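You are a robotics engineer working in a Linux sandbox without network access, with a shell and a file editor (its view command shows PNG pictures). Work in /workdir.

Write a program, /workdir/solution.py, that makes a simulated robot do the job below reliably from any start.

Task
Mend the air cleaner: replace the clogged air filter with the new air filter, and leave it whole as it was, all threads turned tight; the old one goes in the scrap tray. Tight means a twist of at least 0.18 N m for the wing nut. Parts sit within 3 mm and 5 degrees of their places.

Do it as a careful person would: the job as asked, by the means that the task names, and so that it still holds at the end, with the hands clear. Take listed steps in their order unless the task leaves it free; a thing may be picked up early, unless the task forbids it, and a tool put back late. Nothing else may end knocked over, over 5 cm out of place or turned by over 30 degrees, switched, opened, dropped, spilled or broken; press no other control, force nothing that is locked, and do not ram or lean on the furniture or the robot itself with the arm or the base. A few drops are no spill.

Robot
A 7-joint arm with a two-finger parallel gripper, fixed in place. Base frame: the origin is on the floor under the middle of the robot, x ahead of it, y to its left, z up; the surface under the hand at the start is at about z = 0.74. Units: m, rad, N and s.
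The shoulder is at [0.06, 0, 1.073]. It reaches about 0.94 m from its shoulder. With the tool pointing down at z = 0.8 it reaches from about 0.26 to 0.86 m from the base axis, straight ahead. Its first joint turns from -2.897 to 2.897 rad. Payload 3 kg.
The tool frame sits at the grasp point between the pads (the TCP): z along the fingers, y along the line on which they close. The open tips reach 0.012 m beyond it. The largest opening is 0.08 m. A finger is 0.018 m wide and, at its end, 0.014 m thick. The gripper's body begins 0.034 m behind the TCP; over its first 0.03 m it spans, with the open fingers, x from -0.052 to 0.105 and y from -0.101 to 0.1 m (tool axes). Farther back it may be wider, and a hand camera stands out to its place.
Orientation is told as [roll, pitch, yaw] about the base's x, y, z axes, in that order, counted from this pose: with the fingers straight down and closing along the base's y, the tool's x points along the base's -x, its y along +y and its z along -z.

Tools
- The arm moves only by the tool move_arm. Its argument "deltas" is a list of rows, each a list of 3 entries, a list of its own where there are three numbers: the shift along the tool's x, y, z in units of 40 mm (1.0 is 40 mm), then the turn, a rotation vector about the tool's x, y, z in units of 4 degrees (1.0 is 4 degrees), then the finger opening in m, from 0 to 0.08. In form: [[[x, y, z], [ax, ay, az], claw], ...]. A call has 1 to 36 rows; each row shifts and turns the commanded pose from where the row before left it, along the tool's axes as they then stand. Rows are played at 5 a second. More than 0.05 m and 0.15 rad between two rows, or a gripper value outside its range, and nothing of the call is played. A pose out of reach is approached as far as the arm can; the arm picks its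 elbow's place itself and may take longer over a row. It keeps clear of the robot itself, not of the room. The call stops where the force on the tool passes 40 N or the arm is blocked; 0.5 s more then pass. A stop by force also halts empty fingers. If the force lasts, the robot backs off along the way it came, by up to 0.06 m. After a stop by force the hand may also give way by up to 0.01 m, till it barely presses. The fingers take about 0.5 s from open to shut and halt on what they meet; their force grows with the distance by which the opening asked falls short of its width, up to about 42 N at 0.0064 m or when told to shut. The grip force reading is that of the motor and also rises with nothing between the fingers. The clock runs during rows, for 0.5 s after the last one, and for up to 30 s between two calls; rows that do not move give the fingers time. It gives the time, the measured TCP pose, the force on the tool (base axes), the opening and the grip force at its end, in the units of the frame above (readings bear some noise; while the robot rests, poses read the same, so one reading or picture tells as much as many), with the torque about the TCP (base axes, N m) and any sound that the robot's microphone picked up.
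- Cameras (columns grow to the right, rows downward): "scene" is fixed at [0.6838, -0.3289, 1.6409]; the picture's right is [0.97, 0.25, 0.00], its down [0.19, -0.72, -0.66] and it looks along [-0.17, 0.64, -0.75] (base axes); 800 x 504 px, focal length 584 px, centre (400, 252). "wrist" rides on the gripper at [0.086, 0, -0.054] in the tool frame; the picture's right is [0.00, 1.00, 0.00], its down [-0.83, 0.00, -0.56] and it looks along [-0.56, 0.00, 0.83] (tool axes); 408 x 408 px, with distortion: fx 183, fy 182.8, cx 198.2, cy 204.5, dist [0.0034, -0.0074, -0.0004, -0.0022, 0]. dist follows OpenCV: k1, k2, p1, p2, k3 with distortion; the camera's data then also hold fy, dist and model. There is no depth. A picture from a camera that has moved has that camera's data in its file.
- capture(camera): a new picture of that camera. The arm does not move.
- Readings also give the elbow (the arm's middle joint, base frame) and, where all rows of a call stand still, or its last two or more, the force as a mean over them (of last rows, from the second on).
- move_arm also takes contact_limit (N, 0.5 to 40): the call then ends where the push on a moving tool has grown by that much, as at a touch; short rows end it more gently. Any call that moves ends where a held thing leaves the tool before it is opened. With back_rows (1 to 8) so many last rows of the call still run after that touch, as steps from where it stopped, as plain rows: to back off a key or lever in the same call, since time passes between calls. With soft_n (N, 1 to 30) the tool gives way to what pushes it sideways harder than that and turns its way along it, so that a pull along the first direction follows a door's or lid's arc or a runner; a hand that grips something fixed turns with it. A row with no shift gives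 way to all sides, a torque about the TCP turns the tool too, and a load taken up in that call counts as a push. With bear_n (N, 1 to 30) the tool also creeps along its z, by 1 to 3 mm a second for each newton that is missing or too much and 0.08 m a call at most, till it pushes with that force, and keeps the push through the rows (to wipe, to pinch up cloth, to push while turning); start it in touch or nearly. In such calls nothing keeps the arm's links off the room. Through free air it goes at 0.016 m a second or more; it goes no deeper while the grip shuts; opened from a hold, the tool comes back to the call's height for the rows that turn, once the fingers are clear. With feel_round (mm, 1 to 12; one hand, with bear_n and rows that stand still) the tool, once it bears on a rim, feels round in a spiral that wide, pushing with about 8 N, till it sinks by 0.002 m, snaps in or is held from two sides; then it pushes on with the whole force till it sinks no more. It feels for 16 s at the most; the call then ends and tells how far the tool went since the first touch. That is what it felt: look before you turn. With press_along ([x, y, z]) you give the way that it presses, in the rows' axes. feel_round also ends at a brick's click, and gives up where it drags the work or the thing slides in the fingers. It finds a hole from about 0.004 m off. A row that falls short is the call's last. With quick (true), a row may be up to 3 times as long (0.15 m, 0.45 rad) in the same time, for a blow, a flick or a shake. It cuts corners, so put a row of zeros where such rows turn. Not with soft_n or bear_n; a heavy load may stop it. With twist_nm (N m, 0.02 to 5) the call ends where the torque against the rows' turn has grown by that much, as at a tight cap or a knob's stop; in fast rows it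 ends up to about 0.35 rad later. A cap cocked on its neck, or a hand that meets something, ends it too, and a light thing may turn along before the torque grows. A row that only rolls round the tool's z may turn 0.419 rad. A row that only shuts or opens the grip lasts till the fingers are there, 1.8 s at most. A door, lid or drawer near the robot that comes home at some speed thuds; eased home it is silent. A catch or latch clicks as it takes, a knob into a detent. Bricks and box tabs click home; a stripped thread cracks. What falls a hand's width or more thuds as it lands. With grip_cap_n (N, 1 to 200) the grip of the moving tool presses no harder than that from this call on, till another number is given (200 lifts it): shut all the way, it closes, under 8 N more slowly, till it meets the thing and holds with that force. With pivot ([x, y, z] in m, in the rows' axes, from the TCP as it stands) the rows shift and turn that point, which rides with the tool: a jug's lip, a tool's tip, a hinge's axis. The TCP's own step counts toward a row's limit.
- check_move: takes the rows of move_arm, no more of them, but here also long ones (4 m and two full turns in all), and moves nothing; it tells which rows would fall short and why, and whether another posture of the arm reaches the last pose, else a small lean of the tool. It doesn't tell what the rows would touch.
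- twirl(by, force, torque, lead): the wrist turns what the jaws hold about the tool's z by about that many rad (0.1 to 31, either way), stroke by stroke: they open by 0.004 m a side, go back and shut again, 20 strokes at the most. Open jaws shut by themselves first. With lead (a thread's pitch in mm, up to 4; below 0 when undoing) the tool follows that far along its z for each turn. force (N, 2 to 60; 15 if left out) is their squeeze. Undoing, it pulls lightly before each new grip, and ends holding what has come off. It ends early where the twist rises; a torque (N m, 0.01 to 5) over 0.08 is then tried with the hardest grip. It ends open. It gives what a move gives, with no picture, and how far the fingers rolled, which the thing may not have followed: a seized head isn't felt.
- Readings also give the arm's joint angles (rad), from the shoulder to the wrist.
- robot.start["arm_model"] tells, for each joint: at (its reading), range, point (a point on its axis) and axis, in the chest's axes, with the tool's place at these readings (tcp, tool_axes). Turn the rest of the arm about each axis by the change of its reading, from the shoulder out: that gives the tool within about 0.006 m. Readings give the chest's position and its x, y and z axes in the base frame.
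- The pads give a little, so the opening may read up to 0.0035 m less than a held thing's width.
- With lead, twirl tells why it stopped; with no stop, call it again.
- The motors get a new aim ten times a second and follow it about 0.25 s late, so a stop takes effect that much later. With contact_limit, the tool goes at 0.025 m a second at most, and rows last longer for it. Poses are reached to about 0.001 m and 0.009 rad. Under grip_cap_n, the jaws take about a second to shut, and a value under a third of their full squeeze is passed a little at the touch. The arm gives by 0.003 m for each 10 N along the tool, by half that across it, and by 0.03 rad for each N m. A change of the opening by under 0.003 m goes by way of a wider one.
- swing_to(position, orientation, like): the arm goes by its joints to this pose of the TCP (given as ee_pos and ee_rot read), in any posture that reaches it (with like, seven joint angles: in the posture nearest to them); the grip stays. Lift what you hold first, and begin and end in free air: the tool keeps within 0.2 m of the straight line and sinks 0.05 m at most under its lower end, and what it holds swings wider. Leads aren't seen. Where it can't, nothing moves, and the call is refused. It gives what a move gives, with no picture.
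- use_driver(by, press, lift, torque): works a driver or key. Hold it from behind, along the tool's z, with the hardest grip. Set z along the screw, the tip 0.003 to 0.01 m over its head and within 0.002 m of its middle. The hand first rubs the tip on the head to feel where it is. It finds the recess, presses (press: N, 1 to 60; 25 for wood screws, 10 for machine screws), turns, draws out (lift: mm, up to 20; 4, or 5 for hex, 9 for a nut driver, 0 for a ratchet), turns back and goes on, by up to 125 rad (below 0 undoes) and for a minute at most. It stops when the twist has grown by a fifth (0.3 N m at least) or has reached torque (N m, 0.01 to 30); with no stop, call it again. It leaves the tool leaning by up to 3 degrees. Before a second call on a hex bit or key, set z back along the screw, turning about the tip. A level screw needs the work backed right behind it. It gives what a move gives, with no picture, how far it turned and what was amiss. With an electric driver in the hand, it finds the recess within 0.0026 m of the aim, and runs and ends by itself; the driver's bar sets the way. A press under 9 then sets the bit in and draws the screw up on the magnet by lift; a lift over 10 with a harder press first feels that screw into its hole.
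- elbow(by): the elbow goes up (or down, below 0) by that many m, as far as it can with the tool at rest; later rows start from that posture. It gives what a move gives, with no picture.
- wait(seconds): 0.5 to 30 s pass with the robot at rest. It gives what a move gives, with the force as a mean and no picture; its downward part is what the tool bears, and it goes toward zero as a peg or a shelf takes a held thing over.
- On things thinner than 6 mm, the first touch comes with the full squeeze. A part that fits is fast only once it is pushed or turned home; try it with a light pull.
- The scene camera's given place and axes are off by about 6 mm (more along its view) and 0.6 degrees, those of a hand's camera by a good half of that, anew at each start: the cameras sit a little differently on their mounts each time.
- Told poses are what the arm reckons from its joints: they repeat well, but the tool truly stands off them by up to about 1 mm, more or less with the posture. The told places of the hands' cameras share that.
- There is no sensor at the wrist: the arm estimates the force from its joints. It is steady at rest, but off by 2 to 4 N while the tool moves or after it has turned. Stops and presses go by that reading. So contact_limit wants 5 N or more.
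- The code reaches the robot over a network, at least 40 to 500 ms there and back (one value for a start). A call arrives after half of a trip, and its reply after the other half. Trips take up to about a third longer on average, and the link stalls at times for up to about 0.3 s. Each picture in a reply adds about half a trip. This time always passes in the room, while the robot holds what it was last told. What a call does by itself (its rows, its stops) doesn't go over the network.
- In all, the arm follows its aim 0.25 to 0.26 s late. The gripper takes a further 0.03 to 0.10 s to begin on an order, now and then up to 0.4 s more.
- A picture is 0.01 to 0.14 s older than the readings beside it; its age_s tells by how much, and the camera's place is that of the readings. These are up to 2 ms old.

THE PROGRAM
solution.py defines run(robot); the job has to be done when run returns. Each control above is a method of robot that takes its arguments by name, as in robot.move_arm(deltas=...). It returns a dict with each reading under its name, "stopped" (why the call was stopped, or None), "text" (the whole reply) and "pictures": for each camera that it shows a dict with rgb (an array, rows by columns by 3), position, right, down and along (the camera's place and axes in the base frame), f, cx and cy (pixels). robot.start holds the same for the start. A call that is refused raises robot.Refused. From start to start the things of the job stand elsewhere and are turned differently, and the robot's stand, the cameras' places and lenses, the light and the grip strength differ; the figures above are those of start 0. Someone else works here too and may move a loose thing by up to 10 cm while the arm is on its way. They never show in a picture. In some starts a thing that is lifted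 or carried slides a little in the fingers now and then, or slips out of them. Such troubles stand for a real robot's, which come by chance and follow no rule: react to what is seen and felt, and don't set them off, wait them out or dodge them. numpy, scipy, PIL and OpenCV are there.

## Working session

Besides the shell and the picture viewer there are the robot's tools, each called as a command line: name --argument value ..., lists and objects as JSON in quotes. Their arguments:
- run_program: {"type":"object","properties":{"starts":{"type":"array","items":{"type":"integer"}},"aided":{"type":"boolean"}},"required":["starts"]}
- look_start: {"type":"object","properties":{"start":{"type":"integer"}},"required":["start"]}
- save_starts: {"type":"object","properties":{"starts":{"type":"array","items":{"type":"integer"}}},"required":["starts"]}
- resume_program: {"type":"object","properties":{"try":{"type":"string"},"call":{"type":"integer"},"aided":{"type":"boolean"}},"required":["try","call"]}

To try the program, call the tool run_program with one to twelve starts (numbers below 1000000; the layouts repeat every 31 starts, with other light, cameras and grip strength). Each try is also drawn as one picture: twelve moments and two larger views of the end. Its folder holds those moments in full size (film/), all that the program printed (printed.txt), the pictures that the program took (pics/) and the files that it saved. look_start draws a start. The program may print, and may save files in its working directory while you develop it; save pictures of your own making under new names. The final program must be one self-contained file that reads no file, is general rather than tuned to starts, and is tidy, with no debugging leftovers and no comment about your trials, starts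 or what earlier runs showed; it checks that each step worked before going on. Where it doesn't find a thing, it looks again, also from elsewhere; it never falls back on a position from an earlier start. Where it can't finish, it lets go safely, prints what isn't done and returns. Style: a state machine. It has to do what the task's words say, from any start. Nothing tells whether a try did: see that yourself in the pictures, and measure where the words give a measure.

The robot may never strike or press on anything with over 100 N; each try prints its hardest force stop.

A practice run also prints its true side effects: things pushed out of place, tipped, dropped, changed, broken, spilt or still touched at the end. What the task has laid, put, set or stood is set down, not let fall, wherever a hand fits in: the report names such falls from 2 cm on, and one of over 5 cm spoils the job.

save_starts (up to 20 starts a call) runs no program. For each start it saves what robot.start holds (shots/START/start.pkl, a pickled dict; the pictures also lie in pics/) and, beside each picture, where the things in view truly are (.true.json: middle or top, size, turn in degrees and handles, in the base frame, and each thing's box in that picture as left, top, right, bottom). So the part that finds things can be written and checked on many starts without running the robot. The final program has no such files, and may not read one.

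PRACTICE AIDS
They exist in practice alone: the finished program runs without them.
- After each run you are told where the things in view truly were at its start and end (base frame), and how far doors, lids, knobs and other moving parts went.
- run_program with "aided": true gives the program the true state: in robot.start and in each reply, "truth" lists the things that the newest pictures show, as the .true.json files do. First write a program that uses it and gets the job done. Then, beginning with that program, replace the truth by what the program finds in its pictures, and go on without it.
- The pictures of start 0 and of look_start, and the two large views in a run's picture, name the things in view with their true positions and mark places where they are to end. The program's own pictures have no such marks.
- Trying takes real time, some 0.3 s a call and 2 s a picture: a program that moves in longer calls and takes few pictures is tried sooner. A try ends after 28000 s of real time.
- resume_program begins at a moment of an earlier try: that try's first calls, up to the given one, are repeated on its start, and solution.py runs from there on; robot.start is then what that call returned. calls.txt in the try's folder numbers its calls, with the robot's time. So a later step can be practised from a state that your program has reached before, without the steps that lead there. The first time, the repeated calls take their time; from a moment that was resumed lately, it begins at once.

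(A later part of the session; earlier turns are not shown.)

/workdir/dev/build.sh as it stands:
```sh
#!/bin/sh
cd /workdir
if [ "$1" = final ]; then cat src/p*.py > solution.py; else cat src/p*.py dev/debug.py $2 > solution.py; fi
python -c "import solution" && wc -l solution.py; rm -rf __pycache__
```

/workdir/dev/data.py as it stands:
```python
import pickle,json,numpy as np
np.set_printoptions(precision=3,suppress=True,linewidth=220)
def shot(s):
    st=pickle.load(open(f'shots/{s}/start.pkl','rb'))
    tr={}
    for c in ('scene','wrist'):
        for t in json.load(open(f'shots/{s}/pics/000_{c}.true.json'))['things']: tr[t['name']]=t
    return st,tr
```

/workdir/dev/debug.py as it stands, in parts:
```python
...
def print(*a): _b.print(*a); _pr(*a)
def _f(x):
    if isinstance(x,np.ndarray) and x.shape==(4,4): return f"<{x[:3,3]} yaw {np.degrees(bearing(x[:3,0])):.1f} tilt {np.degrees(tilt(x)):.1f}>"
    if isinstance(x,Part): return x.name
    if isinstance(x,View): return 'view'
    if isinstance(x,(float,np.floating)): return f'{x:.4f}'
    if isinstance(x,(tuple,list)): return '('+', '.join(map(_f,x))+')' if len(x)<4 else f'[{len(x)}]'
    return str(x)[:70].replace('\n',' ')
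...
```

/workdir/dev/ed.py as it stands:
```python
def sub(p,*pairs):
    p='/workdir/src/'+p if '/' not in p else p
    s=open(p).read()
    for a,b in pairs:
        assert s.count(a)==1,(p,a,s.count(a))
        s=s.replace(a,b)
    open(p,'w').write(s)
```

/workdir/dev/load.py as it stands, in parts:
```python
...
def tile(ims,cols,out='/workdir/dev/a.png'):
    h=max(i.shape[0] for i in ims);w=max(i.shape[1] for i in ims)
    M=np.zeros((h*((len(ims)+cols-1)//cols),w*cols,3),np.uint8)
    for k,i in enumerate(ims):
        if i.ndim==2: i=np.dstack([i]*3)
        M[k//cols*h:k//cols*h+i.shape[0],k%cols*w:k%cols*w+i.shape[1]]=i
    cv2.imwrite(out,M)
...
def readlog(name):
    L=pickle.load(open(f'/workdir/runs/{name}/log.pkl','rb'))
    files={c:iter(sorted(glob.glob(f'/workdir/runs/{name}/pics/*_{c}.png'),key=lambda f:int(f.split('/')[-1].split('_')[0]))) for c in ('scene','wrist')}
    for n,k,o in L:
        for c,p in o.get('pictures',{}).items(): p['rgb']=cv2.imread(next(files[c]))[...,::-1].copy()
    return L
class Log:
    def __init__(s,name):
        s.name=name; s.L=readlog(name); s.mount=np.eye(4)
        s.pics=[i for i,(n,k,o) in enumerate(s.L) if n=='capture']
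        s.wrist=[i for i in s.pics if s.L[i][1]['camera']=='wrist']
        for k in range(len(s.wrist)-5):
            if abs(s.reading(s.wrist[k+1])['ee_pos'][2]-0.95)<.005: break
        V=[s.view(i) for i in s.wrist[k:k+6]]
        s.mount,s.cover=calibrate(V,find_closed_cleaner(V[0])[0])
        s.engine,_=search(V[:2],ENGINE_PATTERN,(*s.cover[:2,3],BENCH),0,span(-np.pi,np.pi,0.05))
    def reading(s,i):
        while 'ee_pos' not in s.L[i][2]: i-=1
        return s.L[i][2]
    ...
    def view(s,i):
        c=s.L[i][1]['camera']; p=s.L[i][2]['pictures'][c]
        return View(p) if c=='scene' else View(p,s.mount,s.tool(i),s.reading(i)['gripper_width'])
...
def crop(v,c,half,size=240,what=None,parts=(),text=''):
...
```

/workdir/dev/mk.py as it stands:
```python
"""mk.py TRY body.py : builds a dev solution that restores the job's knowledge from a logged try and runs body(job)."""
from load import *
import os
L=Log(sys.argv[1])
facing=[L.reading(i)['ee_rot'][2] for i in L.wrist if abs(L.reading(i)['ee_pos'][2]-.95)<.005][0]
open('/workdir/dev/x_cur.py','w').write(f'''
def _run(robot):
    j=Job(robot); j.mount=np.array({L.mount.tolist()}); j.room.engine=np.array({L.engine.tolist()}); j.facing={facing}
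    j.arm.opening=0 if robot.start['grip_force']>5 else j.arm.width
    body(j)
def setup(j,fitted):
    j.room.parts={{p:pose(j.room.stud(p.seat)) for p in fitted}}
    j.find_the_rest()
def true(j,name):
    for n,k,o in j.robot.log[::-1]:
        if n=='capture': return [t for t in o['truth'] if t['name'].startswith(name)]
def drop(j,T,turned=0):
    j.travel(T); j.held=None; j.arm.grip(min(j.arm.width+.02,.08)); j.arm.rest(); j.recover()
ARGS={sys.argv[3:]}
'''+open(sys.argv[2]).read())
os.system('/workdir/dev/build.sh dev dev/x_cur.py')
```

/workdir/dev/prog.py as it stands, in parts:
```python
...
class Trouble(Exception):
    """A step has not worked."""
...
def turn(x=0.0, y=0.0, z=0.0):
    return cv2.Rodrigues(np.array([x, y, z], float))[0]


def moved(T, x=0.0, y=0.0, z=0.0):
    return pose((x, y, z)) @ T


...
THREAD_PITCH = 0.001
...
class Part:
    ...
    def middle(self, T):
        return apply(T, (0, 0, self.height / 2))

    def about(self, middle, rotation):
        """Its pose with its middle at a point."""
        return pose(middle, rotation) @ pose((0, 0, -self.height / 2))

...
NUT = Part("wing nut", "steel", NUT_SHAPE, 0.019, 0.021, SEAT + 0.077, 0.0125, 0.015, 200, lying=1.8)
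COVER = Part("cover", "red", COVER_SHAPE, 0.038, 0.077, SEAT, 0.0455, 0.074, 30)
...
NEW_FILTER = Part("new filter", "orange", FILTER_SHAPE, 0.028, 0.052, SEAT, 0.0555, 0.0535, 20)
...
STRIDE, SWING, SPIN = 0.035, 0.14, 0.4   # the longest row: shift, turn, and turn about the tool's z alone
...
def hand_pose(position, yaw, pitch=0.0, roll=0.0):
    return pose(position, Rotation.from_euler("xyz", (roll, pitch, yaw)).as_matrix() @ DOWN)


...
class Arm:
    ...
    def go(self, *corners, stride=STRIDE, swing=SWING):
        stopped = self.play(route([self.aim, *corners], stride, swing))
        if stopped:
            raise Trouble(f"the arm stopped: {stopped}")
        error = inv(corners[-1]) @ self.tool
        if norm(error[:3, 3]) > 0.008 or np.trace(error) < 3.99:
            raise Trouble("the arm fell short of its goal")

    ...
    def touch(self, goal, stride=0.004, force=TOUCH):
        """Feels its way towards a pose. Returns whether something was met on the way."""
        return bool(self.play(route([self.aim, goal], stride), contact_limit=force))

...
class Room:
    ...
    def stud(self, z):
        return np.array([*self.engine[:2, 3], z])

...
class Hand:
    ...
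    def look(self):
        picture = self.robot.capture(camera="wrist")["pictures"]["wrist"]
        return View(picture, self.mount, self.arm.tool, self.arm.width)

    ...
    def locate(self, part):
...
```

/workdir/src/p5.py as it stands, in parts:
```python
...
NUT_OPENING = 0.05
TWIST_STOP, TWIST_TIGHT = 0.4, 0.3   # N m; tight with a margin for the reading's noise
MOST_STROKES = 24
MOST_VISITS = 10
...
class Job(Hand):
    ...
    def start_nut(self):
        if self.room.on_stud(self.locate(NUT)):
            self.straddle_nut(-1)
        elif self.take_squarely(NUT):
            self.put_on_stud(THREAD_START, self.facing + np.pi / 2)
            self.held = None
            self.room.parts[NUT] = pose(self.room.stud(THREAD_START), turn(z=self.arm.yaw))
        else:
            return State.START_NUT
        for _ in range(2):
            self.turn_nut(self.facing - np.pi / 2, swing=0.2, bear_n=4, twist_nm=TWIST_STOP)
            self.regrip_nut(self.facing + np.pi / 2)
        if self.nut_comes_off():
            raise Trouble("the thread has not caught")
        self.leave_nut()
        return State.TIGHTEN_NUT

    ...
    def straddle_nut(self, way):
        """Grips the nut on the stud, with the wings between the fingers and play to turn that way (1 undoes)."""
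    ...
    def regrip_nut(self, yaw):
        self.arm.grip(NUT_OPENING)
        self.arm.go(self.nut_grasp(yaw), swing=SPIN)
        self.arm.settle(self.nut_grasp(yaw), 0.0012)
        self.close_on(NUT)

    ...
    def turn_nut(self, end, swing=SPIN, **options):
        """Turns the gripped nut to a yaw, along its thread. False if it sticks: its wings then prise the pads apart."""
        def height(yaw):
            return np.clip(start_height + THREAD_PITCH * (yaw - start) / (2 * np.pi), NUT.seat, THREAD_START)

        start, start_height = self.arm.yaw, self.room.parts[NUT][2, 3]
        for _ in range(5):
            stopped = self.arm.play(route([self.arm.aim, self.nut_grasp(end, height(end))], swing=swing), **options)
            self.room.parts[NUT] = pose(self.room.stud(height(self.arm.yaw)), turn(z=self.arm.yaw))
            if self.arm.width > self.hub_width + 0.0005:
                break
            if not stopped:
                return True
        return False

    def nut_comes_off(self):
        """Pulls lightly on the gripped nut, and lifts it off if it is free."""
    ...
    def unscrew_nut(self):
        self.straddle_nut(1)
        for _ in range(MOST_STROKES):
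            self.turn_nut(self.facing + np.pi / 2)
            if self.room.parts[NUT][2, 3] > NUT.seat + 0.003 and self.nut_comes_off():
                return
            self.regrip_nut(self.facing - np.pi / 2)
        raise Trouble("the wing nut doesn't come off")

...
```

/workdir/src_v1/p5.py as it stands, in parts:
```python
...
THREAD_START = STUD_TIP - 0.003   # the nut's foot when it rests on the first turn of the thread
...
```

View /workdir/runs/013_start10/film.png

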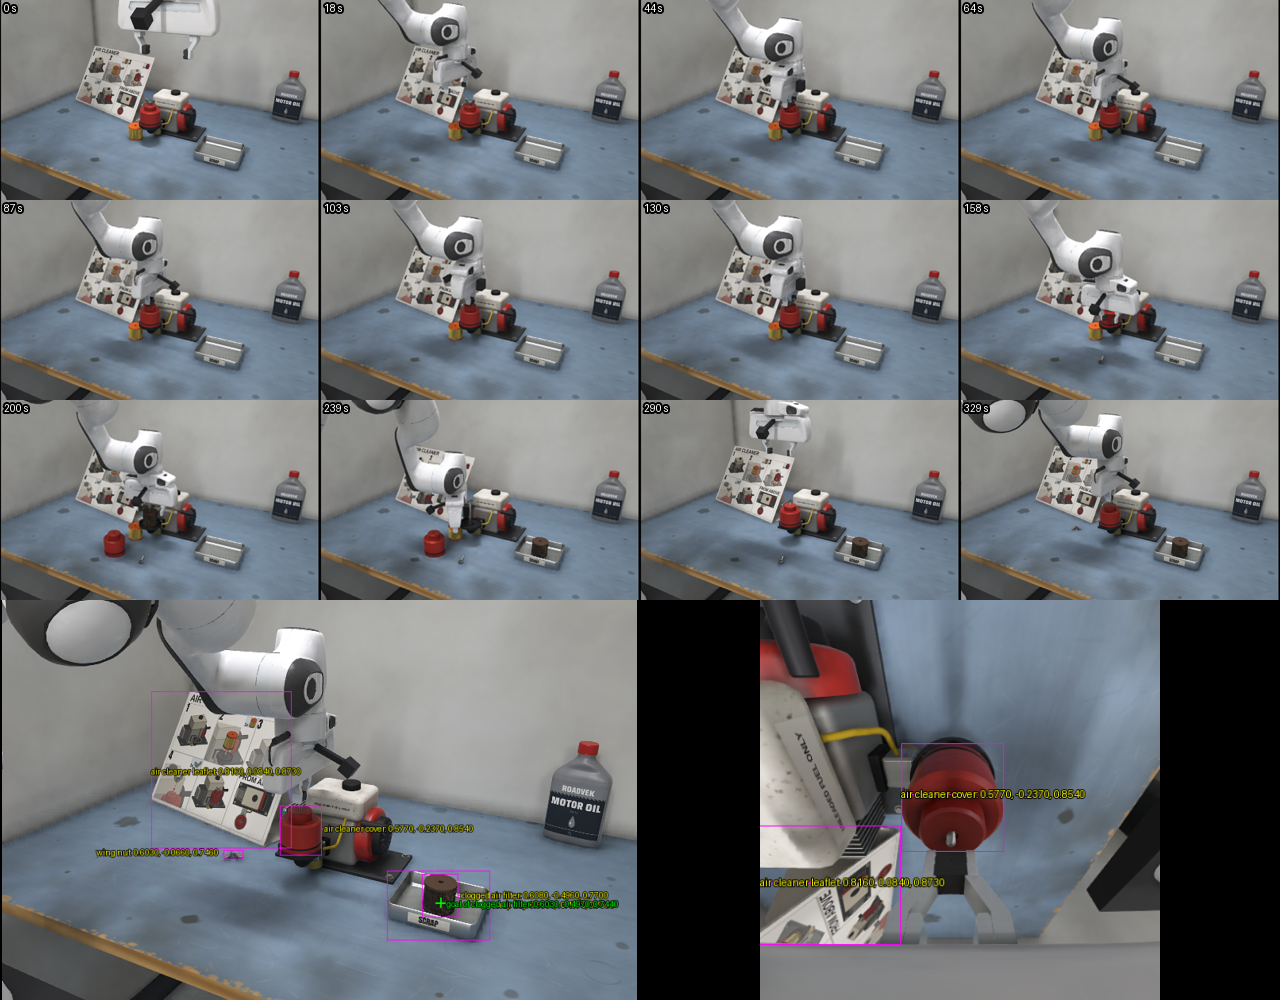

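```bash
cd /workdir/dev && python - <<'E'
import pickle,numpy as np
L=pickle.load(open('/workdir/runs/013_start10/log.pkl','rb'))
print(np.round([r[0]+r[1] for r in L[28][1]['deltas']],3)); print(L[27][2]['text']); print(L[28][2]['text']); print([k for k in L[0][2]], L[0][2].get('pictures',{}).keys())
E
```

```text
[[-3.000e-03 -0.000e+00  1.000e-03 -2.000e-03 -2.000e-03 -5.671e+00]
 [-3.000e-03 -1.000e-03  1.000e-03 -2.000e-03 -2.000e-03 -5.671e+00]
 [-2.000e-03 -2.000e-03  1.000e-03 -2.000e-03 -1.000e-03 -5.671e+00]
 [-1.000e-03 -3.000e-03  1.000e-03 -2.000e-03 -0.000e+00 -5.671e+00]]
t: 325.1
ee_pos: [0.5769, -0.2366, 0.9132]
ee_rot: [0.0, 0.0, -0.003]
ft_force: [-0.5, 2.2, 1.2]
mean force: [-0.49, 1.34, 1.13]
moment: [0.18, -0.14, -0.06]
gripper_width: 0.0123
grip_force: 30.6
joint angles: [-1.386, 0.49, 0.99, 2.119, -0.567, 0.822, -0.042]
elbow: [0.1618, -0.173, 1.33]
joints allow a turn about the tool's z of: [2.269, -3.84]
chest position: [0.0001, 0.0001, 1.0731]
chest axes: [[1.0, 0.0, 0.0], [0.0, 1.0, -0.0001], [0.0, 0.0001, 1.0]]
t: 326.6
ee_pos: [0.572, -0.2468, 0.9122]
ee_rot: [0.002, 0.004, 1.564]
ft_force: [-10.6, -17.1, 1.3]
moment: [-0.21, 0.37, -0.41]
gripper_width: 0.0244
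grip_force: 30.7
joint angles: [-1.588, 0.717, 1.222, 2.087, -0.853, 0.97, -1.454]
elbow: [0.134, -0.2297, 1.2931]
joints allow a turn about the tool's z of: [4.014, -2.269]
chest position: [-0.0003, -0.0005, 1.0731]
chest axes: [[1.0, -0.0001, 0.0004], [0.0001, 1.0, 0.0004], [-0.0004, -0.0004, 1.0]]
['stopped', 'text', 't', 'ee_pos', 'ee_rot', 'ft_force', 'moment', 'gripper_width', 'grip_force', 'joint angles', 'elbow', 'chest position', 'chest axes', 'taken', 'truth', 'pictures', 'arm_model'] dict_keys(['wrist'])
```

```bash
cd /workdir/dev && cat > q3.py <<'E'
import pickle,sys,numpy as np,cv2
ims=[]
for name in sys.argv[1:]:
    L=pickle.load(open(f'/workdir/runs/{name}/log.pkl','rb'))
    im=np.full((170,1200,3),255,np.uint8); cv2.line(im,(0,85),(1200,85),(200,200,200)); cv2.putText(im,name+'  q3 red, q5 green, q7/3 blue, Fxy/20 black',(3,12),0,.4,0)
    I=[i for i,(n,k,o) in enumerate(L) if 'joint angles' in o]
    for f,c in ((lambda o:o['joint angles'][6]/3,(255,180,120)),(lambda o:o['joint angles'][2],(0,0,255)),(lambda o:o['joint angles'][4],(0,160,0)),(lambda o:np.hypot(*o['ft_force'][:2])/20,(0,0,0))):
        cv2.polylines(im,[np.array([(i*4,85-60*f(L[i][2])) for i in I],np.int32)],False,c)
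    ims.append(im)
cv2.imwrite('/workdir/dev/a.png',np.vstack(ims))
E
python q3.py 012_start10 012_start4 012_start5 012_start21 013_start10
```

```text
(no output)
```

View /workdir/dev/a.png

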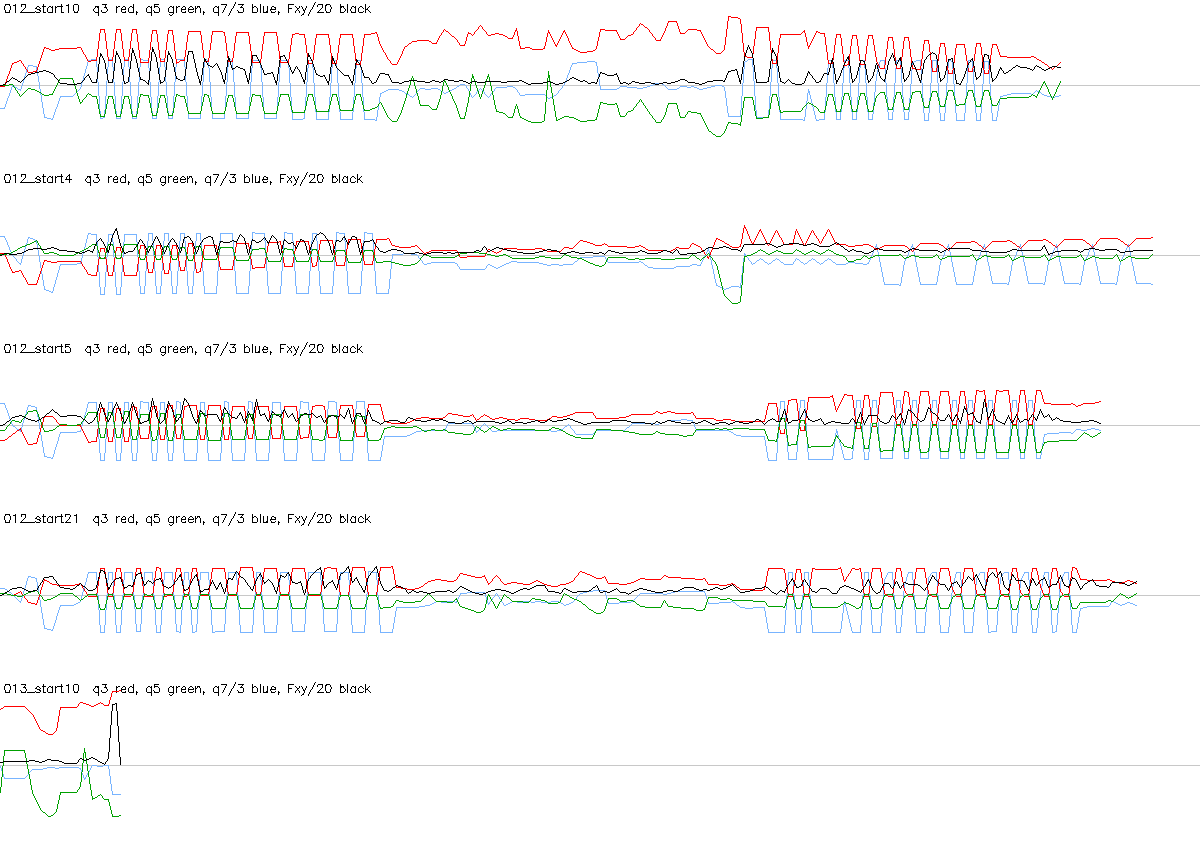

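```bash
cd /workdir/dev && export OMP_NUM_THREADS=1 && cat > b_elb.py <<'E'
def body(j):
    a=j.arm; R=j.robot
    def p(t): print(t,a.reading['ee_pos'],a.reading['ee_rot'],a.reading['joint angles'],a.reading['t'],a.reading['stopped'] or '')
    a.go(hand_pose(j.room.stud(0.98),j.facing)); p('start')
    a.reading=R.elbow(by=0.2); p('elbow'); print(a.reading['text'].split('\n')[-1][:200])
    for s in (4,-8,8,-4):
        a.reading=R.move_arm(deltas=[[[0,0,0],[0,0,5.625*np.sign(s)],a.opening]]*abs(s)); p(f'pure {s}')
    a.aim=a.tool
    for y in (1.57,-1.57,1.57,0):
        a.go(hand_pose(j.room.stud(0.98),j.facing+y),swing=SPIN); p(f'go {y}')
    for q in ((0,.1,0),(0,-.1,0),(0,.1,0),(0,-.1,0)):
        a.go(moved(a.aim,*q)); p('shift')
    try: a.reading=R.twirl(by=-1.5); p('twirl'); print(a.reading['text'][-300:])
    except R.Refused as e: print(e)
E
python mk.py 012_start10 b_elb.py
```

```text
1361 solution.py
```

resume_program --try "012_start10" --call 174 --aided true

```text
start 10: the program ran to its end; ended at 314 s after 15 calls; force stops 0; side effects: none; picture: runs/014_start10/film.png
truly, at the start (base frame, m): new air filter middle [0.581, -0.171, 0.766], turned 140.0 degrees; air cleaner cover middle [0.578, -0.237, 0.853], turned -90.0 degrees; wing nut middle [0.578, -0.237, 0.902], turned -90.0 degrees; scrap top [0.603, -0.497, 0.744], turned -90.0 degrees
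truly, at the end (base frame, m): air cleaner cover middle [0.577, -0.237, 0.854], turned -90.0 degrees; wing nut middle [0.437, -0.278, 0.75], turned 0.0 degrees; clogged air filter middle [0.608, -0.496, 0.77], turned -90.0 degrees; scrap top [0.603, -0.497, 0.744], turned -90.0 degrees; scrap tray middle [0.603, -0.497, 0.756], turned -90.0 degrees; air cleaner leaflet middle [0.816, 0.084, 0.873], turned -104.0 degrees
start [0.5773, -0.2373, 0.9803] [0.0, -0.003, 0.014] [-1.395, 0.3, 1.007, 2.094, -0.323, 0.904, -0.222] 287.9 
elbow [0.5778, -0.2364, 0.9796] [0.001, -0.002, 0.014] [-1.251, 0.251, 0.852, 2.096, -0.241, 0.892, -0.276] 289.1 
chest axes: [[1.0, 0.0, 0.0], [0.0, 1.0, 0.0], [0.0, 0.0, 1.0]]
pure 4 [0.5779, -0.2364, 0.9799] [0.003, -0.003, -1.567] [-1.059, 0.208, 0.651, 2.103, -0.166, 0.876, 1.255] 290.6 
pure -8 [0.5776, -0.2369, 0.9799] [0.002, 0.004, 1.592] [-1.475, 0.354, 1.101, 2.086, -0.401, 0.93, -1.742] 292.8 
pure 8 [0.5774, -0.2369, 0.9803] [-0.002, 0.0, -1.567] [-1.061, 0.209, 0.651, 2.098, -0.164, 0.883, 1.251] 295.1 
pure -4 [0.5781, -0.2371, 0.98] [0.0, 0.003, 0.019] [-1.241, 0.251, 0.843, 2.093, -0.243, 0.897, -0.281] 296.6 
go 1.57 [0.5774, -0.2363, 0.9806] [-0.003, 0.0, 1.583] [-1.475, 0.346, 1.098, 2.093, -0.387, 0.92, -1.745] 298.0 
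go -1.57 [0.5774, -0.2365, 0.9804] [0.0, 0.0, -1.569] [-1.04, 0.204, 0.63, 2.101, -0.155, 0.881, 1.25] 300.3 
go 1.57 [0.577, -0.2364, 0.9802] [0.0, 0.0, 1.588] [-1.466, 0.342, 1.087, 2.091, -0.382, 0.923, -1.752] 302.6 
go 0 [0.5773, -0.2374, 0.9796] [0.003, -0.003, -0.007] [-1.232, 0.243, 0.829, 2.1, -0.225, 0.885, -0.267] 304.1 
shift [0.5768, -0.1375, 0.98] [0.0, -0.004, 0.002] [-1.148, 0.117, 0.899, 2.229, -0.12, 0.84, -0.176] 305.3 
shift [0.5765, -0.2374, 0.9797] [0.005, -0.004, 0.003] [-1.23, 0.243, 0.827, 2.1, -0.222, 0.887, -0.281] 306.6 
shift [0.577, -0.1376, 0.9793] [0.0, -0.003, 0.002] [-1.141, 0.119, 0.892, 2.229, -0.122, 0.838, -0.175] 307.9 
shift [0.577, -0.2373, 0.9794] [0.005, -0.003, 0.003] [-1.239, 0.246, 0.838, 2.1, -0.229, 0.887, -0.276] 309.1 
twirl [0.5773, -0.2373, 0.979] [0.003, -0.003, 0.002] [-1.237, 0.248, 0.834, 2.098, -0.23, 0.887, -0.274] 313.4 the jaws are shut, and hold nothing
th: 0.0
grip_force: 2.7
joint angles: [-1.237, 0.248, 0.834, 2.098, -0.23, 0.887, -0.274]
elbow: [0.161, -0.1039, 1.3661]
chest position: [0.0001, -0.0, 1.0731]
chest axes: [[1.0, 0.0, 0.0], [0.0, 1.0, 0.0], [0.0, 0.0, 1.0]]
fingers rolled: 0.0
strokes: 0
stopped: the jaws are shut, and hold nothing
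```

```bash
cd /workdir/dev && export OMP_NUM_THREADS=1 && cat > b_x.py <<'E'
def body(j):
    a=j.arm; R=j.robot
    def p(t): print(t,a.reading['ee_pos'],a.reading['ee_rot'],a.reading['ft_force'],a.reading['moment'],a.width,a.reading['joint angles'][2],a.reading['stopped'] or '')
    p('start')
    for i in range(4):
        a.reading=R.move_arm(deltas=[[[0,0,0],[0,0,-5.67],0]]); p(i); j.look(); print('   ',[(t['centre'],t['yaw'],t['tilt']) for t in true(j,'wing')])
E
python mk.py 012_start10 b_x.py
```

```text
1353 solution.py
```

resume_program --try "013_start10" --call 201 --aided true

```text
start 10: the program ran to its end; ended at 330 s after 8 calls; force stops 0; side effects: af nut is still touched; picture: runs/015_start10/film.png
truly, at the start (base frame, m): new air filter middle [0.581, -0.171, 0.766], turned 140.0 degrees; air cleaner cover middle [0.578, -0.237, 0.853], turned -90.0 degrees; wing nut middle [0.578, -0.237, 0.902], turned -90.0 degrees; scrap top [0.603, -0.497, 0.744], turned -90.0 degrees
truly, at the end (base frame, m): air cleaner cover middle [0.577, -0.237, 0.854], turned -90.0 degrees; wing nut middle [0.578, -0.237, 0.908], turned 2.0 degrees; clogged air filter middle [0.608, -0.496, 0.77], turned -90.0 degrees; scrap top [0.603, -0.497, 0.744], turned -90.0 degrees; scrap tray middle [0.603, -0.497, 0.756], turned -90.0 degrees; air cleaner leaflet middle [0.816, 0.084, 0.873], turned -104.0 degrees
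start [0.577, -0.2364, 0.9131] [0.0, 0.0, -0.004] [-0.5, 2.2, 1.2] [0.18, -0.14, -0.06] 0.0123 0.99 
0 [0.5774, -0.2369, 0.9133] [0.0, 0.0, 0.389] [1.6, 1.4, 1.3] [-0.01, 0.09, -0.22] 0.0139 1.058 
    [([0.578, -0.237, 0.908], 1.0, 0)]
1 [0.5771, -0.2367, 0.9134] [-0.002, 0.0, 0.754] [4.0, 2.1, 0.2] [0.0, 0.04, -1.3] 0.0196 1.105 
    [([0.578, -0.237, 0.908], 2.0, 0)]
2 [0.5712, -0.241, 0.9136] [0.011, 0.007, 1.15] [-18.5, -4.6, 8.8] [-0.08, -0.12, -0.9] 0.0257 1.173 
    [([0.578, -0.237, 0.908], 2.0, 0)]
3 [0.5719, -0.2469, 0.9136] [0.0, 0.003, 1.564] [-9.9, -16.2, 2.0] [0.13, 0.03, -0.41] 0.0244 1.216 
    [([0.578, -0.237, 0.908], 2.0, 0)]
```

```bash
cd /workdir/dev && export OMP_NUM_THREADS=1 && cat > b_x.py <<'E'
def body(j):
    a=j.arm; R=j.robot
    def p(t): j.look(); print(t,a.reading['ee_pos'],a.reading['ee_rot'][2],a.reading['ft_force'],a.twist,a.width,(a.reading['stopped'] or '')[:50],[(t['centre'],t['yaw'],t['tilt']) for t in true(j,'wing')])
    def spin(n,d):
        a.reading=R.move_arm(deltas=[[[0,0,0],[0,0,d/4],0]]*n,twist_nm=.8); a.aim=a.tool; p(f'spin {n*d}')
    s=a.tool
    a.touch(moved(s,z=.012),.003,force=8); p('pull')
    a.touch(moved(s,z=-.002),.003); p('down')
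    spin(3,-10); spin(3,10); spin(6,10); spin(6,-10); spin(6,-10)
    s=a.tool
    a.touch(moved(s,z=.012),.003,force=8); p('pull')
    a.touch(moved(s,z=-.002),.003); p('down')
    spin(3,-10)
E
python mk.py 012_start10 b_x.py
```

```text
1360 solution.py
```

resume_program --try "013_start10" --call 201 --aided true

```text
start 10: the program ran to its end; ended at 344 s after 20 calls; force stops 0; side effects: af nut is still touched; picture: runs/016_start10/film.png
truly, at the start (base frame, m): new air filter middle [0.581, -0.171, 0.766], turned 140.0 degrees; air cleaner cover middle [0.578, -0.237, 0.853], turned -90.0 degrees; wing nut middle [0.578, -0.237, 0.902], turned -90.0 degrees; scrap top [0.603, -0.497, 0.744], turned -90.0 degrees
truly, at the end (base frame, m): air cleaner cover middle [0.577, -0.237, 0.854], turned -90.0 degrees; wing nut middle [0.578, -0.237, 0.908], turned 35.0 degrees; clogged air filter middle [0.608, -0.496, 0.77], turned -90.0 degrees; scrap top [0.603, -0.497, 0.744], turned -90.0 degrees; scrap tray middle [0.603, -0.497, 0.756], turned -90.0 degrees; air cleaner leaflet middle [0.816, 0.084, 0.873], turned -104.0 degrees
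pull [0.577, -0.2364, 0.9132] -0.004 [0.1, 0.3, 0.0] -0.03 0.0123 stopped in row 3: the force on the tool changed by [([0.578, -0.237, 0.908], 0.0, 0)]
down [0.577, -0.2364, 0.9132] -0.004 [0.0, 0.2, 0.0] 0.01 0.0123 stopped in row 1: the force on the tool changed by [([0.578, -0.237, 0.908], 0.0, 0)]
spin -30 [0.5775, -0.2368, 0.9134] 0.515 [1.1, 0.1, -1.1] -0.03 0.0143  [([0.578, -0.237, 0.908], 1.0, 0)]
spin 30 [0.5774, -0.2365, 0.9133] -0.005 [-2.4, -0.2, 0.7] 0.01 0.0141  [([0.578, -0.237, 0.908], -28.0, 0)]
spin 60 [0.5776, -0.2359, 0.9132] -1.053 [-1.1, 4.6, -1.3] -0.02 0.0141  [([0.578, -0.237, 0.908], -88.0, 0)]
spin -60 [0.5774, -0.2366, 0.9132] -0.001 [0.4, 2.7, 2.2] -0.04 0.0141  [([0.578, -0.237, 0.908], -28.0, 0)]
spin -60 [0.5775, -0.2372, 0.9134] 1.042 [3.5, -0.1, 1.1] -0.05 0.0141  [([0.578, -0.237, 0.908], 32.0, 0)]
pull [0.5773, -0.2374, 0.9251] 1.04 [-1.0, 0.2, -0.5] -0.12 0.0141  [([0.577, -0.237, 0.92], 32.0, 0)]
down [0.5775, -0.2373, 0.9137] 1.04 [-0.5, -0.2, 1.5] 0.24 0.0141 stopped in row 5: the force on the tool changed by [([0.578, -0.237, 0.908], 33.0, 0)]
spin -30 [0.577, -0.2374, 0.9137] 1.185 [0.7, -2.2, -3.5] -0.77 0.0156 stopped in row 3: the torque grew by the amount as [([0.578, -0.237, 0.908], 35.0, 0)]
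```

```bash
cd /workdir/dev && export OMP_NUM_THREADS=1 && python - <<'E'
from ed import sub
sub('p5.py',('''        for _ in range(2):
            self.turn_nut(self.facing - np.pi / 2, swing=0.2, bear_n=4, twist_nm=TWIST_STOP)
            self.regrip_nut(self.facing + np.pi / 2)
        if self.nut_comes_off():''','''        self.run_nut_on()
        if self.nut_comes_off():'''),
('''            if self.arm.width > self.hub_width + 0.0005:
                break
            if not stopped:
                return True
        return False
''','''            if not stopped or self.arm.width > self.hub_width + 0.0005:
                break
        return not stopped

    def run_nut_on(self):
        """Turns the nut into the start of its thread, slowly and under a light push."""
        for _ in range(2):
            self.turn_nut(self.facing - np.pi / 2, swing=0.2, bear_n=4, twist_nm=TWIST_STOP)
            self.regrip_nut(self.facing + np.pi / 2)
'''),
('''        self.straddle_nut(1)
        for _ in range(MOST_STROKES):
            self.turn_nut(self.facing + np.pi / 2)
''','''        """Takes the nut off the stud. One that only lies on its thread binds there till it has been turned in."""
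        self.straddle_nut(1)
        if self.room.parts[NUT][2, 3] > THREAD_START - THREAD_PITCH:
            self.run_nut_on()
        for _ in range(MOST_STROKES):
            if not self.turn_nut(self.facing + np.pi / 2, twist_nm=TWIST_UNDO):
                raise Trouble("the wing nut binds")
'''),
('''TWIST_STOP, TWIST_TIGHT = 0.4, 0.3   # N m; tight with a margin for the reading's noise
''','''TWIST_UNDO, TWIST_STOP = 0.8, 0.4   # N m at which a stroke ends
TWIST_TIGHT = 0.3                   # the 0.18 N m asked for, and a margin for the reading's noise
'''))
s=open('load.py').read()
s=s.replace('''    def __init__(s,name):
        s.name=name; s.L=readlog(name); s.mount=np.eye(4)''','''    def __init__(s,name):
        name,_,base=name.partition(':'); s.name=name; s.L=readlog(name); s.mount=np.eye(4)''').replace('''        for k in range(len(s.wrist)-5):''','''        if base:
            B=Log(base); s.mount,s.cover,s.engine=B.mount,B.cover,B.engine; return
        for k in range(len(s.wrist)-5):''').replace('''    for n,k,o in L:
        for c,p in o.get('pictures',{}).items(): p['rgb']=cv2.imread(next(files[c]))[...,::-1].copy()''','''    files={c:list(f) for c,f in files.items()}
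    for n,k,o in L[:0:-1]:
        for c,p in o.get('pictures',{}).items(): p['rgb']=cv2.imread(files[c].pop())[...,::-1].copy()''')
open('load.py','w').write(s)
E
cat > b_x.py <<'E'
def body(j):
    setup(j,[NEW_FILTER,COVER])
    T=j.locate(NUT); print('located',_f(T),NUT.middle(T),T[:3,:3],true(j,'wing'))
E
python mk.py 012_start10 b_x.py
```

```text
1357 solution.py
```

resume_program --try "013_start10" --call 204 --aided true

```text
start 10: the program ran to its end; ended at 351 s after 13 calls; force stops 0; side effects: none; picture: runs/017_start10/film.png
truly, at the start (base frame, m): new air filter middle [0.581, -0.171, 0.766], turned 140.0 degrees; air cleaner cover middle [0.578, -0.237, 0.853], turned -90.0 degrees; wing nut middle [0.578, -0.237, 0.902], turned -90.0 degrees; scrap top [0.603, -0.497, 0.744], turned -90.0 degrees
truly, at the end (base frame, m): air cleaner cover middle [0.577, -0.237, 0.854], turned -90.0 degrees; wing nut middle [0.603, -0.066, 0.746], turned 119.0 degrees; clogged air filter middle [0.608, -0.496, 0.77], turned -90.0 degrees; scrap top [0.603, -0.497, 0.744], turned -90.0 degrees; air cleaner leaflet middle [0.816, 0.084, 0.873], turned -104.0 degrees
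located <[ 0.6116 -0.0605  0.7522] yaw -61.3 tilt 105.7> [ 0.6028 -0.0654  0.7494] [[ 0.48   -0.2493 -0.8411]
 [-0.8769 -0.1075 -0.4686]
 [ 0.0264  0.9625 -0.2701]] [{'name': 'wing nut', 'centre': [0.603, -0.066, 0.746], 'size': [0.038, 0.013, 0.021], 'yaw': 119.0, 'tilt': 90, 'foot_top_z': [0.74, 0.753]}]
```

```bash
cd /workdir/dev && export OMP_NUM_THREADS=1 && grep -E "recognise|sightings\(wing" ../runs/017_start10/trace.txt | cut -c1-200; cat > t11.py <<'E'
from load import *
L=Log('017_start10:012_start10'); ims=[]
T=NUT.about([0.603,-0.066,0.7463],turn(z=np.radians(-61))@turn(x=np.pi/2))
for w in (None,'steel'):
  for i in L.wrist[-3:]: ims.append(crop(L.view(i),NUT.middle(T),.026,280,w,[(NUT,T)]))
tile(ims,3)
E
python t11.py
```

```text
 sightings(wing nut) -> ((<[ 0.6178 -0.0566  0.749 ] yaw -57.8 tilt 103.1>, 1.0000), (<[0.6517 0.2741 0.749 ] yaw -79.6 tilt 103.1>, 0.3636), (<[ 0.3827 -0.1291  0.74  ] yaw 102.6 tilt 0.0>, 0.3333)) 
 sightings(wing nut) -> ((<[ 0.6121 -0.0597  0.749 ] yaw -61.7 tilt 103.1>, 1.0000))  [0.2s]
 recognise (<[ 0.6116 -0.0605  0.7522] yaw -61.3 tilt 105.7>, 0.9937)
```

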